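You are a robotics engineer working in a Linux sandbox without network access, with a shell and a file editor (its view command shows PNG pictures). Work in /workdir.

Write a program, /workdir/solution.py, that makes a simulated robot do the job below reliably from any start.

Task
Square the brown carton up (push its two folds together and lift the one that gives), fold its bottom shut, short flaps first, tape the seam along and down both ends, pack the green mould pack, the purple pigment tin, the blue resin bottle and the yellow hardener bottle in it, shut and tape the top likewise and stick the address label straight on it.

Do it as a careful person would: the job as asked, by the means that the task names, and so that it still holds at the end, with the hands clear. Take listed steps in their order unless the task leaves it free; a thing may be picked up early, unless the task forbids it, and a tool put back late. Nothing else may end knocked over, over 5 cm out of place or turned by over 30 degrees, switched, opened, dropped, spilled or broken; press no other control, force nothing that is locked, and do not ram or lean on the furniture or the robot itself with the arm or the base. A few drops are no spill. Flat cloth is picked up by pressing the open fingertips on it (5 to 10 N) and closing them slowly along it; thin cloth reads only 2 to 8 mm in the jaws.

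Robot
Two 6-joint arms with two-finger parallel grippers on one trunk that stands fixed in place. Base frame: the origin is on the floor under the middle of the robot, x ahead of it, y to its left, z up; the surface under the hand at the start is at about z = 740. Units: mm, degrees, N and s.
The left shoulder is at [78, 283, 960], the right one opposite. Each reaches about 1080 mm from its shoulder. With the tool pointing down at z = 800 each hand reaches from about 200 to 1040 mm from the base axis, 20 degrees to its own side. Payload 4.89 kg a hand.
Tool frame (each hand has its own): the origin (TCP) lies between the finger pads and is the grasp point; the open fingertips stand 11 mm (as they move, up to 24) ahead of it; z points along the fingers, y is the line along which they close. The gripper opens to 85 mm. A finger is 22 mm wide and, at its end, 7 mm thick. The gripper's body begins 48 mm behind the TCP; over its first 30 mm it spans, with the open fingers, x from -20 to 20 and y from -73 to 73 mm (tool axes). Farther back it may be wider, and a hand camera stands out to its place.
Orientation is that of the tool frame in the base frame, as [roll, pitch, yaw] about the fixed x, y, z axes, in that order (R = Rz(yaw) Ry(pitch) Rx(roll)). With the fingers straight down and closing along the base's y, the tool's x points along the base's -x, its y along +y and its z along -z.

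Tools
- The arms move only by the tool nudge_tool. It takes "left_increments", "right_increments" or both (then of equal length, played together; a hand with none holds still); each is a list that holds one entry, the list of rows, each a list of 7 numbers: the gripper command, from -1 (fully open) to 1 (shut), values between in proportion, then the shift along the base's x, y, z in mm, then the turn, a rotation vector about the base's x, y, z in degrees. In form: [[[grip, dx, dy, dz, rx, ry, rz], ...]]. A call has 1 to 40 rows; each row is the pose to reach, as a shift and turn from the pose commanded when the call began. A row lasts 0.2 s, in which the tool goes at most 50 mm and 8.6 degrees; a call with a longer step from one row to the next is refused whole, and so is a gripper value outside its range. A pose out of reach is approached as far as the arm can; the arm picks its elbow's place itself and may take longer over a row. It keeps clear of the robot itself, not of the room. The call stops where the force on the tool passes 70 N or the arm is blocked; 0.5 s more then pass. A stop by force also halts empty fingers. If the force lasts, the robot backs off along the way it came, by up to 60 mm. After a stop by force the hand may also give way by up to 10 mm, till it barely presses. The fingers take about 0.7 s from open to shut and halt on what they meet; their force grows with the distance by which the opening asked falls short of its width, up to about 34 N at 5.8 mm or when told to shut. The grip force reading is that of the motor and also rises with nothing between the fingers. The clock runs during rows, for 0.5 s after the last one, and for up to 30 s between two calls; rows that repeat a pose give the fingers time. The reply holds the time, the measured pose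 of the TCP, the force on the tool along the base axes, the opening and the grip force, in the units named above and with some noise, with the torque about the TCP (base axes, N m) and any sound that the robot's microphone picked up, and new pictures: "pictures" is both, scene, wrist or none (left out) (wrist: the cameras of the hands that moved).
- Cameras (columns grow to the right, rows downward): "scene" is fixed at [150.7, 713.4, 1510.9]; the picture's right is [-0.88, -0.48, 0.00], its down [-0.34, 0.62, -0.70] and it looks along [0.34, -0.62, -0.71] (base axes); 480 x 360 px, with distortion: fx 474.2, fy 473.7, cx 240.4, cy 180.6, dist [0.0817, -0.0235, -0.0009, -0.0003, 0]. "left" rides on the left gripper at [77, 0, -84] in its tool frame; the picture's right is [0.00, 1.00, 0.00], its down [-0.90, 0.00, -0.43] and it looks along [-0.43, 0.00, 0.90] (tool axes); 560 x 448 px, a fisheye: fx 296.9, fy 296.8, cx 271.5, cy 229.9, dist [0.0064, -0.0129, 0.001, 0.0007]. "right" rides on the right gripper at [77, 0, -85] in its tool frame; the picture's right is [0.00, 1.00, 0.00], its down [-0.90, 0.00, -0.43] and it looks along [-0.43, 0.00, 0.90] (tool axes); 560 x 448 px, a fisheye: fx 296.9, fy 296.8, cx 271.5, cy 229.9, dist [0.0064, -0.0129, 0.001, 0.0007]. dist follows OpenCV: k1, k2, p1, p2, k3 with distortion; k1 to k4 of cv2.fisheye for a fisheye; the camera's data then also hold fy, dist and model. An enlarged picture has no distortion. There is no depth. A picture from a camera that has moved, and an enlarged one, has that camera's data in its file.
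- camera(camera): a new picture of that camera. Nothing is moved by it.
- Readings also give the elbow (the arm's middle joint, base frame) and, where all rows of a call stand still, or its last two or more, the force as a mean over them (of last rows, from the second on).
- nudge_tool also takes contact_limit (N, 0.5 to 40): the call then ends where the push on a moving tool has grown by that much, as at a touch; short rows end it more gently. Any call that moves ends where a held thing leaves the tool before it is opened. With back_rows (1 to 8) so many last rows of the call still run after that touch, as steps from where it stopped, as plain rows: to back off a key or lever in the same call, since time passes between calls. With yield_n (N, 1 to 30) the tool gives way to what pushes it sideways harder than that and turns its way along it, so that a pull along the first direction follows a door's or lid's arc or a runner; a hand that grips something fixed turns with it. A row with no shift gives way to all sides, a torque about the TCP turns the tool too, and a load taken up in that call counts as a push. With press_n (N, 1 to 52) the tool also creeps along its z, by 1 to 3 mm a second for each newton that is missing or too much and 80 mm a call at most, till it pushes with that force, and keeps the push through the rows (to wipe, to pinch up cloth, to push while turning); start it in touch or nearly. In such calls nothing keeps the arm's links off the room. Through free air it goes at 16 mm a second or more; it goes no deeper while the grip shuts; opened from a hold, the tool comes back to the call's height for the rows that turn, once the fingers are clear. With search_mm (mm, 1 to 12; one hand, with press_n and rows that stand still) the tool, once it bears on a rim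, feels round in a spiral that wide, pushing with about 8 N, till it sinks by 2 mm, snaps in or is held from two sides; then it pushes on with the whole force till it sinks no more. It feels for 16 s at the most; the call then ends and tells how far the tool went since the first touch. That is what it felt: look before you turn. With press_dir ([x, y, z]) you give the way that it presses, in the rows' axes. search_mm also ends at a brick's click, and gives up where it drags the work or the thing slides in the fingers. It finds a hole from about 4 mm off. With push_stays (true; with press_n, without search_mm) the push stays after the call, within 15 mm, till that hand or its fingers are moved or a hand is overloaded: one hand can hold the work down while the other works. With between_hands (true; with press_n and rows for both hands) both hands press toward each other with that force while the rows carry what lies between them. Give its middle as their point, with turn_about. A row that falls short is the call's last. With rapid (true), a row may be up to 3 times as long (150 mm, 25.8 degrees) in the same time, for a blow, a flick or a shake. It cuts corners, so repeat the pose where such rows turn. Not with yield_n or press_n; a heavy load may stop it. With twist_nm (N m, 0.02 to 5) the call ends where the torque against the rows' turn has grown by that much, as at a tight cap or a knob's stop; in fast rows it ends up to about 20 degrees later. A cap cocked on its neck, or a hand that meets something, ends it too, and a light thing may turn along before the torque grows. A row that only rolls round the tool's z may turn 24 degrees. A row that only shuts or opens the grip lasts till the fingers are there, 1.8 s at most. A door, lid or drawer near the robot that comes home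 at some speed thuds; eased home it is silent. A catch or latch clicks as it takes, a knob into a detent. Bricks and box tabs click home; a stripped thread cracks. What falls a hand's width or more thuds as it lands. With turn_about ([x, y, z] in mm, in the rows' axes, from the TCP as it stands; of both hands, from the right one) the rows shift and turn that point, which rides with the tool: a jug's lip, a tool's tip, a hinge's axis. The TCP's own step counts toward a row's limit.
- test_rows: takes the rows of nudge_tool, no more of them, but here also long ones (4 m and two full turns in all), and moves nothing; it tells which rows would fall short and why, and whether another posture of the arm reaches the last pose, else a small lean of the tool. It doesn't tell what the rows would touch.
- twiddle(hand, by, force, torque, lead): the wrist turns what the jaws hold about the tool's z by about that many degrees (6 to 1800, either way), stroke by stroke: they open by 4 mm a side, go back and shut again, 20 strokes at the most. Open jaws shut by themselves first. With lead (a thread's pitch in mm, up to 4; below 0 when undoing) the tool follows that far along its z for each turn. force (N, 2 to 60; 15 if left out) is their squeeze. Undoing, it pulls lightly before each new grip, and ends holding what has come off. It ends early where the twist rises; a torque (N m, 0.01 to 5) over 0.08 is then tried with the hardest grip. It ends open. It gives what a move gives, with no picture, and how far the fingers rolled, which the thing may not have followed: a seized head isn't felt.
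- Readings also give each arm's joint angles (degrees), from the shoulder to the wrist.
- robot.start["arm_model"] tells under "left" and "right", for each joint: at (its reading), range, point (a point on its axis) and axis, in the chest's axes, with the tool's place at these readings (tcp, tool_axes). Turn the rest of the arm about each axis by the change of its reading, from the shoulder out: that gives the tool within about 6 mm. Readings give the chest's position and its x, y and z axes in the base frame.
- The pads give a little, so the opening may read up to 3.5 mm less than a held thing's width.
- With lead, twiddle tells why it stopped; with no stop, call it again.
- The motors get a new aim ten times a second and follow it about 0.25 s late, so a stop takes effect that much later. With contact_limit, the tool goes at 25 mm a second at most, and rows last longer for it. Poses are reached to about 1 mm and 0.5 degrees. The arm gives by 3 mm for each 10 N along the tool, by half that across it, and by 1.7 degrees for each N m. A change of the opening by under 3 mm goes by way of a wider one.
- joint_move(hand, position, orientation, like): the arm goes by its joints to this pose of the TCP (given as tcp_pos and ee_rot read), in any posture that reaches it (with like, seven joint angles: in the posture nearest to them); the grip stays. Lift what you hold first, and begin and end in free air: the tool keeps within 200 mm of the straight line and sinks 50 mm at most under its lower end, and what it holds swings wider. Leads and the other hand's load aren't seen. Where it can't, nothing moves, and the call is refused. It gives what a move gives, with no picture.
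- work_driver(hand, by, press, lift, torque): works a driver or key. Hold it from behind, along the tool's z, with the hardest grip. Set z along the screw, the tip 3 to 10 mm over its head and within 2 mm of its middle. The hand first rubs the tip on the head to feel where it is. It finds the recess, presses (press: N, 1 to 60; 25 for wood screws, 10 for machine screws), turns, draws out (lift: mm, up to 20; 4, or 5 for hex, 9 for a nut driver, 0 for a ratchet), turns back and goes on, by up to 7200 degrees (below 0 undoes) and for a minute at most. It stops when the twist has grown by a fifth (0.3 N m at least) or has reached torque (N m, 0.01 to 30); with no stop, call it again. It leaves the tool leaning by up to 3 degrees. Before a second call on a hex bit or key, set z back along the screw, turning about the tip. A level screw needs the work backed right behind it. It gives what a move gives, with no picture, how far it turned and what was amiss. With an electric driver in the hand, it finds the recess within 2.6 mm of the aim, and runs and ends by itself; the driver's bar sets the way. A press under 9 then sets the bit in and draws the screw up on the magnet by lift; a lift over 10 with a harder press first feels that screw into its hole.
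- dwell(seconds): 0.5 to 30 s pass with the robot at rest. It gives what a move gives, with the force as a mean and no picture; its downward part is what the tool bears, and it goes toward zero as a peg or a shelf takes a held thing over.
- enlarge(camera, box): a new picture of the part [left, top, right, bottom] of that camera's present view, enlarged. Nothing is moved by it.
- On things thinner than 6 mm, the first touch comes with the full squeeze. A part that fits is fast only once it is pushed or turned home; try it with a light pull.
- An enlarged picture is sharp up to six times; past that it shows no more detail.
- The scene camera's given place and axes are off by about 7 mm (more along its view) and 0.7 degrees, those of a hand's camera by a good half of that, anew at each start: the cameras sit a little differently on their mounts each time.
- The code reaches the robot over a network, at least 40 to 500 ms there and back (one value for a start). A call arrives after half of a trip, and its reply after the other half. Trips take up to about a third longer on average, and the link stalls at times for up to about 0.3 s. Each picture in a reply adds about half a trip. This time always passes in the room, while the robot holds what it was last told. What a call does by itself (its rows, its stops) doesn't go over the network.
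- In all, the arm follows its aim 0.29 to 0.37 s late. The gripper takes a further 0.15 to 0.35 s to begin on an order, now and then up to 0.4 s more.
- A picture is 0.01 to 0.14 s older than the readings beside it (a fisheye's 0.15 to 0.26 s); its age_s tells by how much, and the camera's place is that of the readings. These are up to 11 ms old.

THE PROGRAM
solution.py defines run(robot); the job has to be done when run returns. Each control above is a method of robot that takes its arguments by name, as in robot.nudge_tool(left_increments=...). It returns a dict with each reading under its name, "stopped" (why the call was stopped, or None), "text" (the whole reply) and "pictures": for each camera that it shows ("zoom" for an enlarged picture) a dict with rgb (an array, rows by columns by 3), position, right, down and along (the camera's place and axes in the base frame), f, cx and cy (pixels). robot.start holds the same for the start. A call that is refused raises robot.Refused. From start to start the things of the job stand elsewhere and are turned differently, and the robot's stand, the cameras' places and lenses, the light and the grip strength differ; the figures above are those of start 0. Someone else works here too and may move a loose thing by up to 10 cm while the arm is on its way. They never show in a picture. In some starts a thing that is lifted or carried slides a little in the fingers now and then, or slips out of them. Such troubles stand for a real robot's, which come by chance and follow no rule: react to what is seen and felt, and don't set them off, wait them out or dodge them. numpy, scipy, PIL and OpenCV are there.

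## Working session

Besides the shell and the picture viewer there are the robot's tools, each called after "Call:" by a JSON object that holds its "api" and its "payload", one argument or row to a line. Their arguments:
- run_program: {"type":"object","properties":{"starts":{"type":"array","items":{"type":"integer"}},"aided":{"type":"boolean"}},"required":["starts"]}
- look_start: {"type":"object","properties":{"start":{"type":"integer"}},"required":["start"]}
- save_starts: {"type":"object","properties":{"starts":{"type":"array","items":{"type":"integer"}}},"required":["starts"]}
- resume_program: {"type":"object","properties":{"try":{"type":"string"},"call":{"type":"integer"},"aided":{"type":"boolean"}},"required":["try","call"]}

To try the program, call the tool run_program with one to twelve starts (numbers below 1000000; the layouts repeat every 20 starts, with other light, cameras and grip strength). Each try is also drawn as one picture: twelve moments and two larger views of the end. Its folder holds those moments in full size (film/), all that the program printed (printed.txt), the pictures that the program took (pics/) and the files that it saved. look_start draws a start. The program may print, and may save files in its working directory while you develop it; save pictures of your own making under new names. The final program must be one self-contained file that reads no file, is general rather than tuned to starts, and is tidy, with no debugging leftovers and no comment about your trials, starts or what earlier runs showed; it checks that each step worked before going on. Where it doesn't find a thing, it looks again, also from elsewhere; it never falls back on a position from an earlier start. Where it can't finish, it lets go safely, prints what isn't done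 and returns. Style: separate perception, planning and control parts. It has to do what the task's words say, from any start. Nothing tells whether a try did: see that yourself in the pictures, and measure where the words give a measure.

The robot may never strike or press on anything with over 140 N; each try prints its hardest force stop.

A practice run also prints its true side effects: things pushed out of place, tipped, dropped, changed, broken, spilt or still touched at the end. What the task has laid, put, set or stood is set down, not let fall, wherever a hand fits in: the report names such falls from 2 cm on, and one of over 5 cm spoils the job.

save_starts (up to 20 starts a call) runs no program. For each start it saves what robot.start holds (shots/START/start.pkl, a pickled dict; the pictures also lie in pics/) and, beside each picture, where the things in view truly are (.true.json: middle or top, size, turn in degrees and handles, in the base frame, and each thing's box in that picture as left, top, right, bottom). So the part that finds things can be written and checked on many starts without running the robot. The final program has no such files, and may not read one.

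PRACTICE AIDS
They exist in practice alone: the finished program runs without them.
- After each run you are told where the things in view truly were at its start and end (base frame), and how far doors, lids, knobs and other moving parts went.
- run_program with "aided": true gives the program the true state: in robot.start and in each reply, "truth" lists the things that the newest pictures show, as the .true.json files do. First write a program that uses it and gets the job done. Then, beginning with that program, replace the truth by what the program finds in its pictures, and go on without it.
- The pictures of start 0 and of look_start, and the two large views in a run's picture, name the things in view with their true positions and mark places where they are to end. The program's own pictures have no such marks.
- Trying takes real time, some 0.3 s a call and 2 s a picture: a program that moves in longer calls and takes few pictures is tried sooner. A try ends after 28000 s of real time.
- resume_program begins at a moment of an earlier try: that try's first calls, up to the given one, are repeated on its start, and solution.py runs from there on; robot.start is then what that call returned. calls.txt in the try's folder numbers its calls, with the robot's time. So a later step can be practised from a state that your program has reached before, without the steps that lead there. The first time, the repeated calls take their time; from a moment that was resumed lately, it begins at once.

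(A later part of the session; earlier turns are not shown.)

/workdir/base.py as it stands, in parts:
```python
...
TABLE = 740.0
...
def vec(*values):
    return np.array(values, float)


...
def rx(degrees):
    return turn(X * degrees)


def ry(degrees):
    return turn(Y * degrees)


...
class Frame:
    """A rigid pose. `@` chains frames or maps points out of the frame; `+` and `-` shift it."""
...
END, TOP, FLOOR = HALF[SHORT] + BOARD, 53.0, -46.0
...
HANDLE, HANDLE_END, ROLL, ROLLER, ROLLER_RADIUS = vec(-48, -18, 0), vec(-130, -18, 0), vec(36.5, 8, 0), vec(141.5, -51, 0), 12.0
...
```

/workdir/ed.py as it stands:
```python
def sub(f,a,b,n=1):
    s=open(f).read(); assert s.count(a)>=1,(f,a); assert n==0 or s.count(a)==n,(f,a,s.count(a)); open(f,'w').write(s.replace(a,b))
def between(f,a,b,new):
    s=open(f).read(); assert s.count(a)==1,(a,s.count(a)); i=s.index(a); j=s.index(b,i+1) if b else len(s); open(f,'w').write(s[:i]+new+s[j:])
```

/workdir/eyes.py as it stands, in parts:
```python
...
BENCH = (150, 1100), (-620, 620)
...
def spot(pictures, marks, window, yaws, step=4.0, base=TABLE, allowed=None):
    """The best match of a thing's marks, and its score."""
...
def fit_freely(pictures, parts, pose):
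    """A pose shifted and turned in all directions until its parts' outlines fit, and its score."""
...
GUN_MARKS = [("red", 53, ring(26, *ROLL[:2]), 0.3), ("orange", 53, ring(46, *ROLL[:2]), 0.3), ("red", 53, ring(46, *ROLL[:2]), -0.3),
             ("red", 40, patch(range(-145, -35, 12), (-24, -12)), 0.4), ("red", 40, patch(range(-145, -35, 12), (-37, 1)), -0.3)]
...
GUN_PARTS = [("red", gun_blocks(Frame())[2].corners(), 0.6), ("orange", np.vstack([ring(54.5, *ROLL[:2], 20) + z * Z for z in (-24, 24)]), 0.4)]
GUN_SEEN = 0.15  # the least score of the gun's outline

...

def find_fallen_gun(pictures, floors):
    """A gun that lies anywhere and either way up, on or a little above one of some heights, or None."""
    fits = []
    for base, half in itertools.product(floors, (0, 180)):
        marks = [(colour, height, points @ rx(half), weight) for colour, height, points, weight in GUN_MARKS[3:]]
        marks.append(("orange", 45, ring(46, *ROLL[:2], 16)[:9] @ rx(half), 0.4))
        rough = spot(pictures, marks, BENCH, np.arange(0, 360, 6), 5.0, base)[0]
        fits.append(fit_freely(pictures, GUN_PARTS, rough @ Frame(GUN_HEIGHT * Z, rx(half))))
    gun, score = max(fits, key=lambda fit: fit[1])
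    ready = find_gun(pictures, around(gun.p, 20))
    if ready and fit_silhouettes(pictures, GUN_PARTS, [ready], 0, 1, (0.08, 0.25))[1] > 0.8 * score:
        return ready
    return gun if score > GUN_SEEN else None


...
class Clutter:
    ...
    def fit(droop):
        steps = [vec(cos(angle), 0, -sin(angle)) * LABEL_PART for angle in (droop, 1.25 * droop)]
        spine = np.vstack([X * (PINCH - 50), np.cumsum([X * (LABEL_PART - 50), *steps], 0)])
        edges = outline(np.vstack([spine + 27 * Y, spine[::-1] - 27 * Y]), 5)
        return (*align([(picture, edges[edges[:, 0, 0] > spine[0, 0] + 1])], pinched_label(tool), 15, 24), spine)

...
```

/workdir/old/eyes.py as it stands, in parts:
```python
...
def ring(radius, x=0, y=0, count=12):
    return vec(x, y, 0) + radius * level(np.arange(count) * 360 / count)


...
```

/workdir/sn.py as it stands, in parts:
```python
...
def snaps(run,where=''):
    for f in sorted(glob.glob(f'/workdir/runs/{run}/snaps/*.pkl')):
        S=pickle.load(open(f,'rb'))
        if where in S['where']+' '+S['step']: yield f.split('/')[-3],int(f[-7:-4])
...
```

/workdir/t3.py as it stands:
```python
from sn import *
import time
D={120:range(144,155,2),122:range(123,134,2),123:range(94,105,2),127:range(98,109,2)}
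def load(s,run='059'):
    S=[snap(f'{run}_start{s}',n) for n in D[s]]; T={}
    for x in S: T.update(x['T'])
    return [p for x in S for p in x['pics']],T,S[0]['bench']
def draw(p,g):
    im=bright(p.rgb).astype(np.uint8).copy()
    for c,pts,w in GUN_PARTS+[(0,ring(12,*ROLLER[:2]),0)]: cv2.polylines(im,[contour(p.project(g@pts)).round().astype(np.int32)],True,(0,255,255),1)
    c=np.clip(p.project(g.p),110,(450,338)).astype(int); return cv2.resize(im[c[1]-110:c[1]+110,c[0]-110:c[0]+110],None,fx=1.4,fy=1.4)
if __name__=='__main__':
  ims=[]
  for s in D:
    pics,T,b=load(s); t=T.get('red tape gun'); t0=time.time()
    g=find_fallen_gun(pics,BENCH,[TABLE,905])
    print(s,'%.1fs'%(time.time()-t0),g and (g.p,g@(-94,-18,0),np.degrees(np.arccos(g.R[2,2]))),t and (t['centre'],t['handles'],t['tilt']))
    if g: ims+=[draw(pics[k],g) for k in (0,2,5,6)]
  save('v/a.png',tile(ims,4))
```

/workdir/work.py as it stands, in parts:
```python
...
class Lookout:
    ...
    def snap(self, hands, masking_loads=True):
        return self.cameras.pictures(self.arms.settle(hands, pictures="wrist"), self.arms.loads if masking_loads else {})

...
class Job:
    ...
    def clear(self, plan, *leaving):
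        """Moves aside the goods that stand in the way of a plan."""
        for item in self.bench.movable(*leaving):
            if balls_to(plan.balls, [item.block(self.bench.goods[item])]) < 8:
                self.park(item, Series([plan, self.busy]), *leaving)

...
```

View /workdir/v/a.png

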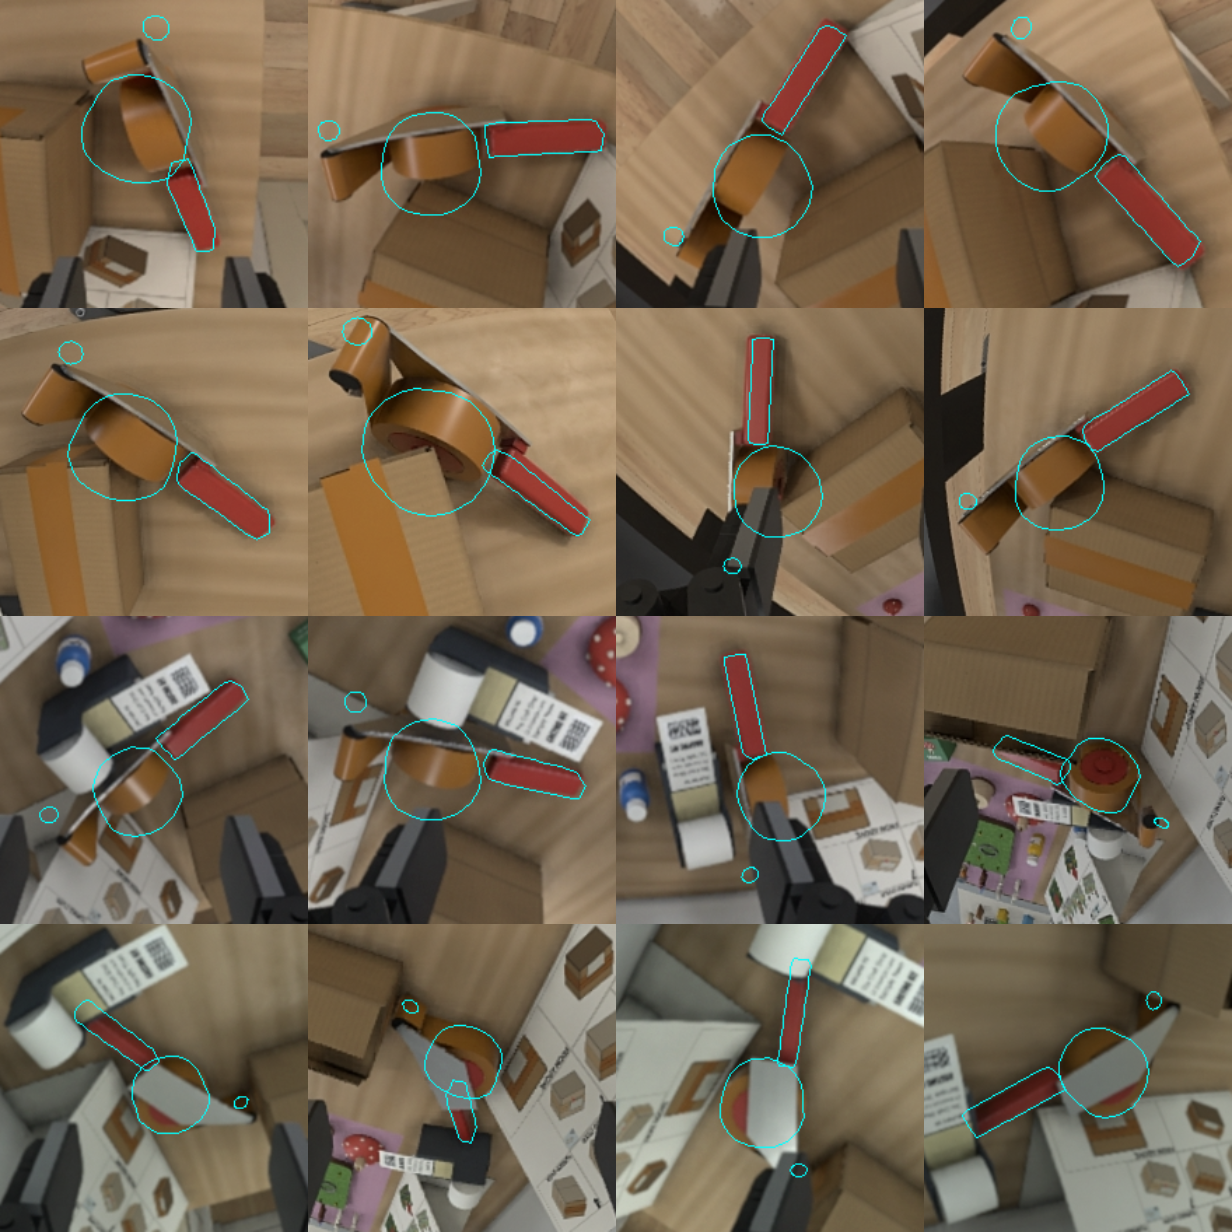

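```bash
cd /workdir && cat > e1.py <<'EOF'
from ed import *
between('eyes.py','def find_fallen_gun(pictures, floors):','    gun, score = max(fits, key=lambda fit: fit[1])\n    ready','''def find_fallen_gun(pictures, floors):
    """A gun that rests anywhere and any way up, on or a little above one of some heights, or None."""
    middle, fits = vec(-90, -18, 0), []
    marks = [(colour, height, points - middle, weight) for colour, height, points, weight in GUN_MARKS[3:]]
    marks.append(("orange", 55, ring(40, ROLL[0] - middle[0], 0, 16), 0.4))
    for base in floors:
        handle = spot(pictures, marks, BENCH, np.arange(0, 360, 6), 5.0, base)[0]
        fits += [fit_freely(pictures, GUN_PARTS, handle @ Frame(height * Z, ry(-pitch) @ rx(roll)) @ Frame(-middle)) for roll, pitch, height in GUN_RESTS]
''')
sub('eyes.py','''GUN_SEEN = 0.15''','''GUN_RESTS = ((0, 0, 29), (180, 4, 21), (-90, 21, 33), (90, 7, 18))  # the ways in which it can rest: roll, pitch, height of its handle
GUN_SEEN = 0.15''')
EOF
python3 e1.py; cat > t9.py <<'EOF'
from t3 import *
import eyes
ff=eyes.fit_freely; L=[]
def f2(*a): r=ff(*a); L.append(r); return r
eyes.fit_freely=f2
cases=[('062_start124','take_stock'),('062_start128','take_stock'),('062_start129','take_stock'),('062_start126','take_stock'),('060_start120','take_stock'),('060_start122','take_stock'),('060_start123','take_stock'),('060_start127','take_stock')]+[(f'059_start{s}','') for s in D]
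ims=[]
for run,w in cases[int(sys.argv[1])::2]:
    ns=[n for r,n in snaps(run,w)][:6] if w else D[int(run[-3:])]
    S=[snap(run,n) for n in ns]; pics=[p for x in S for p in x['pics']]; T={}
    for x in S: T.update(x['T'])
    L.clear(); t0=time.time(); g=find_fallen_gun(pics,(TABLE,S[0]['bench']['carton'].frame.p[2]+TOP)); t=T.get('red tape gun')
    print(run,'%.0fs'%(time.time()-t0),' '.join('%.2f'%s for f,s in L),'| z',g.R[:,2].round(2),'y',g.R[2,1].round(2),t and ((g.p-t['centre']).round(),(g@(-94,-18,0)-t['handles'][0]).round(),t['tilt']),flush=True)
EOF
export OMP_NUM_THREADS=1; python3 t9.py 0 > o1.txt 2>&1 & python3 t9.py 1 > o2.txt 2>&1; wait; cat o1.txt o2.txt
```

```text
062_start124 6s 0.34 0.34 0.39 0.33 0.07 0.08 0.06 0.06 | z [ 0.4  -0.87  0.3 ] y -0.87 (array([-0., -6., 10.]), array([-4., -0., -1.]), 90)
062_start129 5s 0.39 0.37 0.47 0.39 0.07 0.05 0.06 0.05 | z [-0.37  0.86  0.36] y -0.85 (array([1., 7., 3.]), array([3., 1., 1.]), 90)
060_start120 6s 0.38 0.26 0.24 0.22 0.10 0.07 0.06 0.07 | z [0.16 0.14 0.98] y -0.21 None
060_start123 7s 0.55 0.28 0.28 0.46 0.05 0.04 0.04 0.03 | z [0. 0. 1.] y 0.0 (array([1., 1., 0.]), array([-1.,  2.,  0.]), 0)
059_start120 6s 0.42 0.31 0.24 0.31 0.06 0.05 0.08 0.07 | z [0. 0. 1.] y 0.0 (array([ 1., -0.,  0.]), array([0., 1., 0.]), 0)
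059_start123 6s 0.20 0.30 0.17 0.17 0.05 0.04 0.05 0.05 | z [ 0.09  0.07 -0.99] y 0.05 None
062_start128 6s 0.39 0.37 0.43 0.36 0.32 0.10 0.12 0.32 | z [ 0.75 -0.66  0.07] y -0.9 (array([-1., -3.,  3.]), array([-3., -1., -3.]), 90)
062_start126 6s 0.28 0.41 0.23 0.32 0.08 0.08 0.07 0.12 | z [ 0.18  0.13 -0.97] y 0.22 (array([ 4.,  0., -4.]), array([ 2.,  0., -4.]), 176)
060_start122 6s 0.26 0.38 0.28 0.25 0.06 0.08 0.08 0.07 | z [ 0.17  0.03 -0.98] y -0.12 (array([ 2., -0., -2.]), array([ 3.,  1., -6.]), 176)
060_start127 7s 0.23 0.37 0.24 0.30 0.06 0.05 0.06 0.06 | z [-0.09 -0.01 -1.  ] y -0.06 (array([-0.,  1., -4.]), array([-3., -2., -4.]), 176)
059_start122 6s 0.28 0.41 0.31 0.27 0.05 0.05 0.05 0.05 | z [ 0.16 -0.06 -0.99] y -0.09 (array([-0., -1., -2.]), array([ 3.,  1., -5.]), 175)
059_start127 7s 0.59 0.30 0.29 0.29 0.05 0.06 0.06 0.06 | z [0. 0. 1.] y 0.0 (array([ 1., -1.,  0.]), array([-1.,  0.,  0.]), 0)
```

```bash
cd /workdir && ls && wc -l base.py eyes.py plan.py work.py
```

```text
__pycache__
bak055
base.py
build.py
dev.py
e1.py
ed.py
ends.py
eyes.py
fake.py
good_055.py
lg.sh
m.py
o1.txt
o2.txt
old
pics
plan.py
proof.py
runs
shots
sn.py
sol_collect.py
sol_dev.py
sol_drop.py
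sol_res.py
solution.py
start0
sv.py
t1.py
t2.py
t3.py
t4.py
t5.py
t6.py
t7.py
t8.py
t9.py
tb.py
v
work.py
   534 base.py
   673 eyes.py
   876 plan.py
   876 work.py
  2959 total
```

```bash
cd /workdir && cat base.py
```

```text
"""Makes up, packs, tapes and labels a carton with two arms.

The parts, in order: geometry and shapes, perception, planning, control.
Lengths are in mm, angles in degrees and forces in N.
"""
import contextlib
import functools
import itertools
import re

import cv2
import numpy as np
from scipy import ndimage
from scipy.optimize import least_squares
from scipy.spatial import ConvexHull

# ================================================================ geometry

HANDS = ("left", "right")
SIDE = {"left": 1, "right": -1}
OTHER = {"left": "right", "right": "left"}
X, Y, Z = np.eye(3)
TABLE = 740.0


class Failed(Exception):
    """A step cannot be finished."""


def require(condition, complaint):
    if not condition:
        raise Failed(complaint)


def vec(*values):
    return np.array(values, float)


def dot(a, b):
    return (a * b).sum(-1)


def norm(v):
    return np.sqrt(dot(v, v))


def unit(v):
    return v / (norm(v)[..., None] + 1e-12)


def sin(degrees):
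    return np.sin(np.radians(degrees))


def cos(degrees):
    return np.cos(np.radians(degrees))


def wrap(degrees, period=360):
    return (degrees + period / 2) % period - period / 2


def heading(v):
    return np.degrees(np.arctan2(v[..., 1], v[..., 0]))


def level(angle):
    return np.stack([cos(angle), sin(angle), np.zeros_like(angle)], -1)


def turn(vector):
    return cv2.Rodrigues(np.radians(vector))[0]


def rotvec(matrix):
    return np.degrees(cv2.Rodrigues(matrix)[0][:, 0])


def rx(degrees):
    return turn(X * degrees)


def ry(degrees):
    return turn(Y * degrees)


def rz(degrees):
    return turn(Z * degrees)


DOWN = ry(180)


def leaning(tilt):
    """Fingers down and leaning toward -x, with the camera toward +x."""
    return ry(tilt) @ rz(180) @ DOWN


class Frame:
    """A rigid pose. `@` chains frames or maps points out of the frame; `+` and `-` shift it."""

    def __init__(self, p=(0, 0, 0), R=np.eye(3)):
        self.p, self.R = np.array(p, float), R

    def __matmul__(self, other):
        if isinstance(other, Frame):
            return Frame(self.p + self.R @ other.p, self.R @ other.R)
        return self.p + np.asarray(other, float) @ self.R.T

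    def __add__(self, shift):
        return Frame(self.p + shift, self.R)

    def __sub__(self, shift):
        return Frame(self.p - shift, self.R)

    def inverse(self):
        return Frame(-self.R.T @ self.p, self.R.T)

    def turned(self, yaw):
        return Frame(self.p, self.R @ rz(yaw))

    def toward(self, other, part):
        return Frame(self.p + (other.p - self.p) * part, turn(rotvec(other.R @ self.R.T) * part) @ self.R)

    def apart(self, other):
        return norm(other.p - self.p), norm(rotvec(other.R @ self.R.T))

    @property
    def yaw(self):
        return heading(self.R[:, 0])


def on_table(x, y, yaw=0.0, z=TABLE):
    return Frame((x, y, z), rz(yaw))


def moved(pose, move):
    """A pose shifted and turned (x, y, yaw) on the table."""
    return Frame(pose.p + (*move[:2], 0), rz(move[2]) @ pose.R)


def ring(radius, x=0, y=0, count=12):
    return vec(x, y, 0) + radius * level(np.arange(count) * 360 / count)


def patch(xs, ys, z=0.0):
    return np.array([(x, y, z) for x in xs for y in ys], float)


def best_of(options, score, enough=np.inf, patience=np.inf):
    """The option with the highest score, with that score.

    The search ends at one that scores enough; after `patience` options half of that is enough."""
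    top, choice = -np.inf, None
    for count, option in enumerate(options):
        value = score(option)
        if value > top:
            top, choice = value, option
        if top >= enough / (1 + min(count / patience, 1)):
            break
    return choice, top


class Block:
    """A box about a frame's origin, with its upright edges rounded by `blunt`."""

    def __init__(self, frame, size, blunt=0):
        self.frame, self.half, self.blunt = frame, np.array(size, float) / 2, blunt

    def distance(self, points):
        over = np.abs((points - self.frame.p) @ self.frame.R) - self.half
        flat = over[..., :2] + self.blunt
        over = np.stack([norm(np.maximum(flat, 0)) + np.minimum(flat.max(-1), 0) - self.blunt, over[..., 2]], -1)
        return norm(np.maximum(over, 0)) + np.minimum(over.max(-1), 0)

    def top(self):
        return self.corners()[:, 2].max()

    def corners(self):
        return self.frame @ (self.half * list(itertools.product((-1, 1), repeat=3)))

    def balls(self, radius=12):
        """Balls (x, y, z, radius) along the edges."""
        radius = min(radius, self.half.min())
        axes = [np.linspace(radius - h, h - radius, int((h - radius) / 14) + 2) for h in self.half]
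        grid = np.stack(np.meshgrid(*axes), -1).reshape(-1, 3)
        grid = np.unique(grid[(np.abs(grid) > self.half - radius - 0.1).sum(1) >= 2], axis=0)
        return np.column_stack([self.frame @ grid, np.full(len(grid), radius)])


def carried(frame, balls):
    return np.column_stack([frame @ balls[:, :3], balls[:, 3]])


# ================================================================ the robot's shape

UPPER_ARM, FOREARM, ARM_OFFSET, WRIST_LINK, WRIST_TO_TCP, LONGEST_SPAN = 425.0, 392.0, 134.0, 100.0, 242.1, 812.5
JOINT_LOW, JOINT_HIGH = vec(-165, -50, 12, -60, 8, -172), vec(80, 107, 158, 267, 168, 172)
COLUMN = {hand: vec(60, 420 * SIDE[hand], 960) for hand in HANDS}
TRUNK = Block(Frame((20, 0, 600)), (320, 1100, 410))
LINK_BALLS = (3, 4, 9, 4, 11, 3, 4, 5)
EYE = Frame((77, 0, -85), ry(-25.5) @ rz(90))


def tool_pose(reply, hand):
    roll, pitch, yaw = reply[hand + "_ee_rot"]
    return Frame(reply[hand + "_tcp_pos"], rz(yaw) @ ry(pitch) @ rx(roll))


def joints_for(hand, p, R):
    """Joint angles of the elbow-up posture for tool poses (any number at once)."""
    side, z = SIDE[hand], R[..., 2]
    wrist = p - WRIST_TO_TCP * z - COLUMN[hand]
    swing = heading(wrist) + side * np.degrees(np.arcsin(np.clip(ARM_OFFSET / norm(wrist[..., :2]), -1, 1)))
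    ahead, normal = level(swing), level(swing + 90)
    link = unit(np.cross(z, normal))
    end = wrist - WRIST_LINK * link
    u, v = dot(end, ahead), end[..., 2]
    bend = np.degrees(np.arccos(np.clip((u * u + v * v - UPPER_ARM ** 2 - FOREARM ** 2) / (2 * UPPER_ARM * FOREARM), -1, 1)))
    lean = np.degrees(np.arctan2(u, v) - np.arctan2(FOREARM * sin(bend), UPPER_ARM + FOREARM * cos(bend)))
    pitch = wrap(lean + bend - 14 - np.degrees(np.arctan2(dot(link, ahead), link[..., 2]))) + 104
    yaw = 90 + side * np.degrees(np.arctan2(dot(z, normal), dot(z, np.cross(normal, link))))
    roll = side * np.degrees(np.arctan2(dot(np.cross(link, R[..., 0]), z), -dot(link, R[..., 0])))
    return np.stack([-side * swing, lean, bend, pitch, yaw, roll], -1)


def arm_at(hand, q):
    """Tool position, tool axes and the arm's links (start, end, radius) for joint angles."""
    side = SIDE[hand]
    ahead, normal = level(-side * q[..., 0]), level(90 - side * q[..., 0])

    def along(angle):
        return ahead * sin(angle)[..., None] + Z * cos(angle)[..., None]

    base, inward = COLUMN[hand] + 0 * ahead, -side * normal
    elbow = base + UPPER_ARM * along(q[..., 1])
    end = elbow + FOREARM * along(q[..., 1] + q[..., 2])
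    link = along(q[..., 1] + q[..., 2] - q[..., 3] + 90)
    wrist = end + ARM_OFFSET * inward + WRIST_LINK * link
    z = np.cross(normal, link) * sin(q[..., 4:5]) + inward * cos(q[..., 4:5])
    x = -link * cos(q[..., 5:6]) + side * np.cross(z, link) * sin(q[..., 5:6])
    links = [(base - 160 * Z, base + 10 * Z, 62), (base, base + 148 * inward, 62),
             (base + 138 * inward, elbow + 138 * inward, 52), (elbow + 148 * inward, elbow + 7 * inward, 60),
             (elbow + 7 * inward, end + 7 * inward, 42), (end - 8 * inward, end + 70 * inward, 42),
             (wrist - 125 * link, wrist - 50 * link, 46), (wrist - 25 * z, wrist + 100 * z, 43)]
    return wrist + WRIST_TO_TCP * z, np.stack([x, np.cross(z, x), z], -1), links


def tip_reach(opening):
    """How far the fingertips stand ahead of the TCP."""
    return np.sqrt(57.15 ** 2 - (opening / 2 - 4.9) ** 2) - 33


def gripper_balls(opening):
    """The gripper's body, camera and fingers as balls in the tool frame."""
    tip, half = tip_reach(opening), opening / 2
    balls = [(0, 0, -80, 32), (0, 0, -110, 38), (87, 0, -98, 21), (58, 0, -112, 14), (-47, 0, -110, 19)]
    for s in (1, -1):
        balls += [(x, s * (half + 4), tip - z, 6) for x in (-5, 5) for z in (6, 17, 28)]
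        balls += [(0, s * (half + 9), tip - 42, 15), (0, s * (half * 0.7 + 24), tip - 60, 19), (0, s * (44 + half * 0.22), -62, 19)]
    return np.array(balls, float)


def fingertip(point, R, opening, edge=0):
    """Tool pose that puts the fingertips (edge 1 or -1: their edge toward or away from the camera) at a point."""
    return Frame(point - R @ vec(11 * edge, 0, tip_reach(opening)), R)


def ball_gap(a, b):
    """Least gap between two sets of balls, moment by moment."""
    squares = dot(a[..., :3], a[..., :3])[:, :, None] + dot(b[..., :3], b[..., :3])[:, None] - 2 * a[..., :3] @ b[..., :3].swapaxes(1, 2)
    return (np.sqrt(np.maximum(squares, 0)) - a[:, :, None, 3] - b[:, None, :, 3]).min((1, 2))


class Sweep:
    """One arm in a series of tool poses, as balls. Its measures have a value for each pose."""

    def __init__(self, hand, poses, opening, load=None):
        p, R = np.array([pose.p for pose in poses]), np.array([pose.R for pose in poses])
        self.q = joints_for(hand, p, R)
        arm = [np.concatenate([a + (b - a) * t, np.full((len(p), 1), r)], -1)
               for (a, b, r), count in zip(arm_at(hand, self.q)[2], LINK_BALLS) for t in np.linspace(0, 1, count)]
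        tool = gripper_balls(opening) if load is None else np.vstack([gripper_balls(opening), load])
        tool = np.concatenate([p[:, None] + np.einsum("nij,kj->nki", R, tool[:, :3]),
                               np.broadcast_to(tool[:, 3:], (len(p), len(tool), 1))], -1)
        self.balls = np.concatenate([np.stack(arm, 1), tool], 1)

    def links(self, first, last=None):
        return self.balls[:, sum(LINK_BALLS[:first]):last and sum(LINK_BALLS[:last])]

    def ease(self):
        """Margins to the joint limits, the arm's own links, the trunk and the table, on the scale of a gap in mm."""
        body, span = self.links(3)[:, :sum(LINK_BALLS[3:]) + 5], (UPPER_ARM + FOREARM) * cos(self.q[:, 2] / 2)
        return np.min([5 * np.minimum(self.q - JOINT_LOW, JOINT_HIGH - self.q).min(1), (LONGEST_SPAN - span) / 3,
                       2 * (ball_gap(self.links(0, 3), self.links(6)) - 24), ball_gap(self.links(4, 5), self.links(8)) / 2 - 1,
                       self.gaps([TRUNK]), (body[..., 2] - body[..., 3]).min(1) - TABLE], 0)

    @property
    def jumps(self):
        return np.abs(np.diff(self.q, axis=0)).max(initial=0) > 100

    def gaps(self, obstacles, far=60.0):
        """Least gaps to obstacles, up to `far`."""
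        balls = self.links(3)
        gaps, bottoms = np.full(balls.shape[:2], far), balls[..., 2] - balls[..., 3]
        for obstacle in obstacles:
            low = bottoms < obstacle.top + far
            gaps[low] = np.minimum(gaps[low], obstacle.distance(balls[low, :3]) - balls[low, 3])
        return gaps.min(1)


def arm_gap(a, b):
    """Least gap between two arms, less the distance that the robot keeps from an upper arm."""
    return min(ball_gap(a.links(4), b.links(4)).min(), ball_gap(a.links(2, 4), b.links(2)).min() - 48, ball_gap(a.links(4), b.links(2, 4)).min() - 48)


def balls_to(balls, obstacles, far=100.0):
    """Least gap between balls and obstacles, up to `far`."""
    balls = balls.reshape(-1, 4)
    bottoms = balls[:, 2] - balls[:, 3]
    for obstacle in sorted(obstacles, key=lambda obstacle: obstacle.top):
        low = balls[bottoms < obstacle.top + far]
        far = min(far, (obstacle.distance(low[:, :3]) - low[:, 3]).min(initial=far))
    return far


# ================================================================ the things' shapes


class Item:
    """One of the goods. Its frame lies under its foot, with z along it.

    It is held `depth` below its top with the fingers tilted, and may lean on its way to its place on the carton's floor."""

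    def __init__(self, name, colour, width, height, depth, tilt, place, lean=0, square=False, cap=0):
        self.name, self.colour, self.width, self.height, self.square, self.cap = name, colour, width, height, square, cap
        self.depth, self.tilt, self.place, self.lean = depth, tilt, place, lean

    def __str__(self):
        return self.name

    def middle(self, foot):
        return foot @ (Z * self.height / 2)

    def block(self, foot):
        return Block(Frame(self.middle(foot), foot.R), (self.width, self.width, self.height), 0 if self.square else self.width / 2)

    def balls(self, foot):
        if self.square:
            return self.block(foot).balls()
        ends = min(self.width, self.height) / 2
        return carried(foot, np.array([(0, 0, z, self.width / 2) for z in np.linspace(ends, self.height - ends, 3)]))

    def lying(self, x, y, yaw, base=TABLE):
        """Its frame as it lies on its side with its middle over a point."""
        return Frame((x, y, base + self.width / 2), rz(yaw) @ rx(-90)) @ Frame(-Z * self.height / 2)


def stands(foot):
    return foot.R[2, 2] > 0.9


# The tall goods stand where the short flaps pass them as they are creased.
GOODS = (Item("green mould pack", "green", 55, 42, 21, 17, (0, -37), square=True),
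         Item("purple pigment tin", "purple", 41, 32, 19, 8, (-60, 12), lean=21),
         Item("blue resin bottle", "blue", 38, 80, 40, 12, (-11, 45), cap=12),
         Item("yellow hardener bottle", "yellow", 31, 70, 35, 5, (14, 11), cap=12))

BOARD, FLAP = 3.5, 65.0
HALF, HINGE = (95.0, 65.0), (47.0, 51.0)  # of the short and the long walls: distance from the middle, height of the hinges
SHORT, LONG = 0, 1
END, TOP, FLOOR = HALF[SHORT] + BOARD, 53.0, -46.0
OPEN, FOLDED, SHUT, SPLAYED = (0, 0, 0, 0), (86, 42, 86, 42), (90, 90, 90, 90), (0, -58, 0, -58)


class Carton:
    """The erected carton: x along its seam, z toward the end that is being worked on.

    Walls and flaps count round from +x; a flap's angle counts inward from upright."""

    def __init__(self, frame, upper=OPEN, lower=OPEN, skew=0.0):
        self.frame, self.upper, self.lower, self.skew = frame, vec(*upper), vec(*lower), skew

    def changed(self, **changes):
        return Carton(**{**vars(self), **changes})

    def with_flaps(self, kind, angle):
        return self.changed(upper=np.where(np.arange(4) % 2 == kind, angle, self.upper))

    def reversed(self):
        """The same carton, described from its other end."""
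        return Carton(self.frame @ Frame(R=rx(180)), self.lower[[0, 3, 2, 1]], self.upper[[0, 3, 2, 1]], -self.skew)

    def forward(self):
        """The same carton, described with x away from the robot."""
        if self.frame.R[0, 0] >= 0:
            return self
        return Carton(self.frame.turned(180), np.roll(self.upper, 2), np.roll(self.lower, 2), self.skew)

    def wall(self, k):
        """Frame in the middle of a wall's inner face, with x outward."""
        across = HALF[LONG] * vec(sin(self.skew), cos(self.skew), 0)
        middle = (HALF[SHORT] * X, across)[k % 2] * (1 if k < 2 else -1)
        return self.frame @ Frame(middle, rz(90 * k - self.skew * (k % 2 == SHORT)))

    def flap(self, k, end=1):
        hinge = self.wall(k) @ Frame((BOARD / 2, 0, end * HINGE[k % 2]), ry(-end * (self.upper if end > 0 else self.lower)[k]))
        return Block(hinge @ Frame(Z * end * FLAP / 2), (BOARD, 2 * HALF[1 - k % 2] - 4, FLAP))

    def walls(self):
        return [Block(self.wall(k) @ Frame(X * BOARD / 2), (BOARD, 2 * HALF[1 - k % 2] + BOARD, 2 * HINGE[k % 2])) for k in range(4)]

    def panels(self):
        return self.walls() + [self.flap(k, end) for end in (1, -1) for k in range(4)]

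    def hull(self, panels=None):
        corners = self.frame.inverse() @ np.vstack([panel.corners() for panel in panels or self.panels()])
        return Block(self.frame @ Frame((corners.min(0) + corners.max(0)) / 2), np.ptp(corners, axis=0))

    def blocks(self):
        """The carton as an obstacle: its upper flaps and its body, which is hollow while it stands wide open."""
        panels = self.panels()
        return panels[:8] if self.gapes else [self.hull(panels[:4] + panels[8:]), *panels[4:8]]

    @property
    def lies(self):
        return abs(self.frame.R[2, 1]) > 0.7

    @property
    def gapes(self):
        return self.upper[LONG] < -20

    def set_down(self):
        """The same carton at the height at which it rests on the table."""
        return self.changed(frame=self.frame + Z * (TABLE - self.hull().corners()[:, 2].min()))


# The flat carton's frame lies under its middle, with x toward its top and y toward the fold that stays down.
STAYING_FOLD, RISING_FOLD = 157.0, -163.0


def flat_block(flat):
    return Block(flat @ Frame((0, (STAYING_FOLD + RISING_FOLD) / 2, 6)), (232, STAYING_FOLD - RISING_FOLD, 12))


# The gun's frame lies in its middle, with x toward its head and z along the roll's axle.
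GUN_HEIGHT, GUN_WEIGHT, HUB_RADIUS, HUB_FACE = 29.0, vec(0, 0, -4.0), 35.6, 25.0
USUAL_GRIP = Frame((-54.5, -17.5, -5.5), leaning(-35.5))
HANDLE, HANDLE_END, ROLL, ROLLER, ROLLER_RADIUS = vec(-48, -18, 0), vec(-130, -18, 0), vec(36.5, 8, 0), vec(141.5, -51, 0), 12.0
GUN_BALLS = np.vstack([[(*ROLL + 30 * level(angle), 27) for angle in range(0, 360, 40)], [(x, -18, 0, 16) for x in range(-140, -20, 22)],
                       [(141, -51, z, 13) for z in (-16, 0, 16)], [(100, -35, z, 22) for z in (-8, 8)]])


def lies_ready(gun):
    """Whether the gun lies flat on the table with its roll up."""
    return gun.R[2, 2] > cos(1) and abs(gun.p[2] - TABLE - GUN_HEIGHT) < 1


def gun_blocks(gun):
    return [Block(gun @ Frame(ROLL), (109, 109, 50), 54.5), Block(gun @ Frame(ROLL), (36, 36, 60), 18),
            Block(gun @ Frame((-90, -18, 0)), (126, 22, 36)), Block(gun @ Frame((105, -30, 0), rz(-30)), (104, 56, 58), 14)]


# The label's frame lies on the table under its middle, with x toward the feeder; the leaflet's at its foot, with x to the back.
LABEL_HEIGHT, LABEL_PART, PINCH = 75.0, 100 / 3, 13.0
HELD_LABEL_BALLS = np.array([(x, 0, z, 12) for x in (-16, 16) for z in (35, 60, 85, 105)], float)


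def feeder_blocks(label):
    return [Block(label @ Frame((80, 0, 37)), (140, 72, 74)), Block(label @ Frame((100, 0, 68)), (100, 72, 136))]


def label_block(label):
    return Block(label @ Frame(Z * LABEL_HEIGHT), (100, 54, 6))


def pinched_label(tool):
    """The frame of a label that stands straight out of shut fingers, face up."""
    ahead, up = tool.R[:, 2], tool.R[:, 1] * np.sign(tool.R[2, 1])
    return Frame(tool.p + (tip_reach(0) - PINCH + 50) * ahead, np.column_stack([ahead, np.cross(up, ahead), up]))


def leaflet_blocks(leaflet):
    """The leaning board, and the wall behind it."""
    return [Block(leaflet @ Frame((104, 0, 132), ry(36)), (14, 424, 330)), Block(leaflet @ Frame((305, 0, 500)), (200, 3000, 1000))]


class Bench:
    """What is known of the table and of the things on it."""

    def __init__(self, fixed, table, flat, gun, label, goods):
        self.fixed, self.table, self.flat, self.gun, self.label, self.goods = fixed, table, flat, gun, label, goods
        self.carton, self.taken, self.packed = None, set(), set()

    def pose(self, thing):
        """Where a thing is: one of the goods, or "carton", "gun" or "label"."""
        return {**self.goods, "carton": self.carton.frame if self.carton else self.flat, "gun": self.gun, "label": self.label}[thing]

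    def put(self, thing, pose):
        if thing in GOODS:
            self.goods[thing] = pose
        elif thing == "carton" and self.carton:
            self.put_carton(self.carton.changed(frame=pose))
        else:
            setattr(self, "flat" if thing == "carton" else thing, pose)

    def put_carton(self, carton):
        """Notes the carton's new state. The goods in it go along."""
        self.goods.update({item: carton.frame @ self.carton.frame.inverse() @ foot for item, foot in self.goods.items() if self.inside(item)})
        self.carton = carton

    def floors(self, point):
        """The heights on which a thing may rest at a point: the table's, or else those of the open carton's floor and of the goods on it."""
        if self.carton and self.carton.gapes and (np.abs(self.carton.frame.inverse() @ point)[:2] < HALF).all():
            return [self.carton.frame.p[2] + FLOOR + rise for rise in (-1, 19, 39)]
        return [TABLE]

    def inside(self, item):
        return self.floors(item.middle(self.goods[item]))[0] > TABLE

    def movable(self, *leaving):
        """The goods that could be moved aside, but for some."""
        return [item for item in GOODS if item not in (*leaving, *self.taken) and not self.inside(item)]

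    def obstacles(self, *without):
        things = {item: [item.block(foot)] for item, foot in self.goods.items() if not ("carton" in without and self.inside(item))}
        things.update(gun=gun_blocks(self.gun), label=[label_block(self.label)],
                      carton=self.carton.blocks() if self.carton else [flat_block(self.flat)])
        return self.fixed + [block for name, blocks in things.items() if name not in {*without, *self.taken} for block in blocks]

    def supports(self, points):
        """Whether points lie over the part of the table that is known to be there."""
        return (points[..., :2] @ self.table[:, :2].T + self.table[:, 2]).max() <= 0
```

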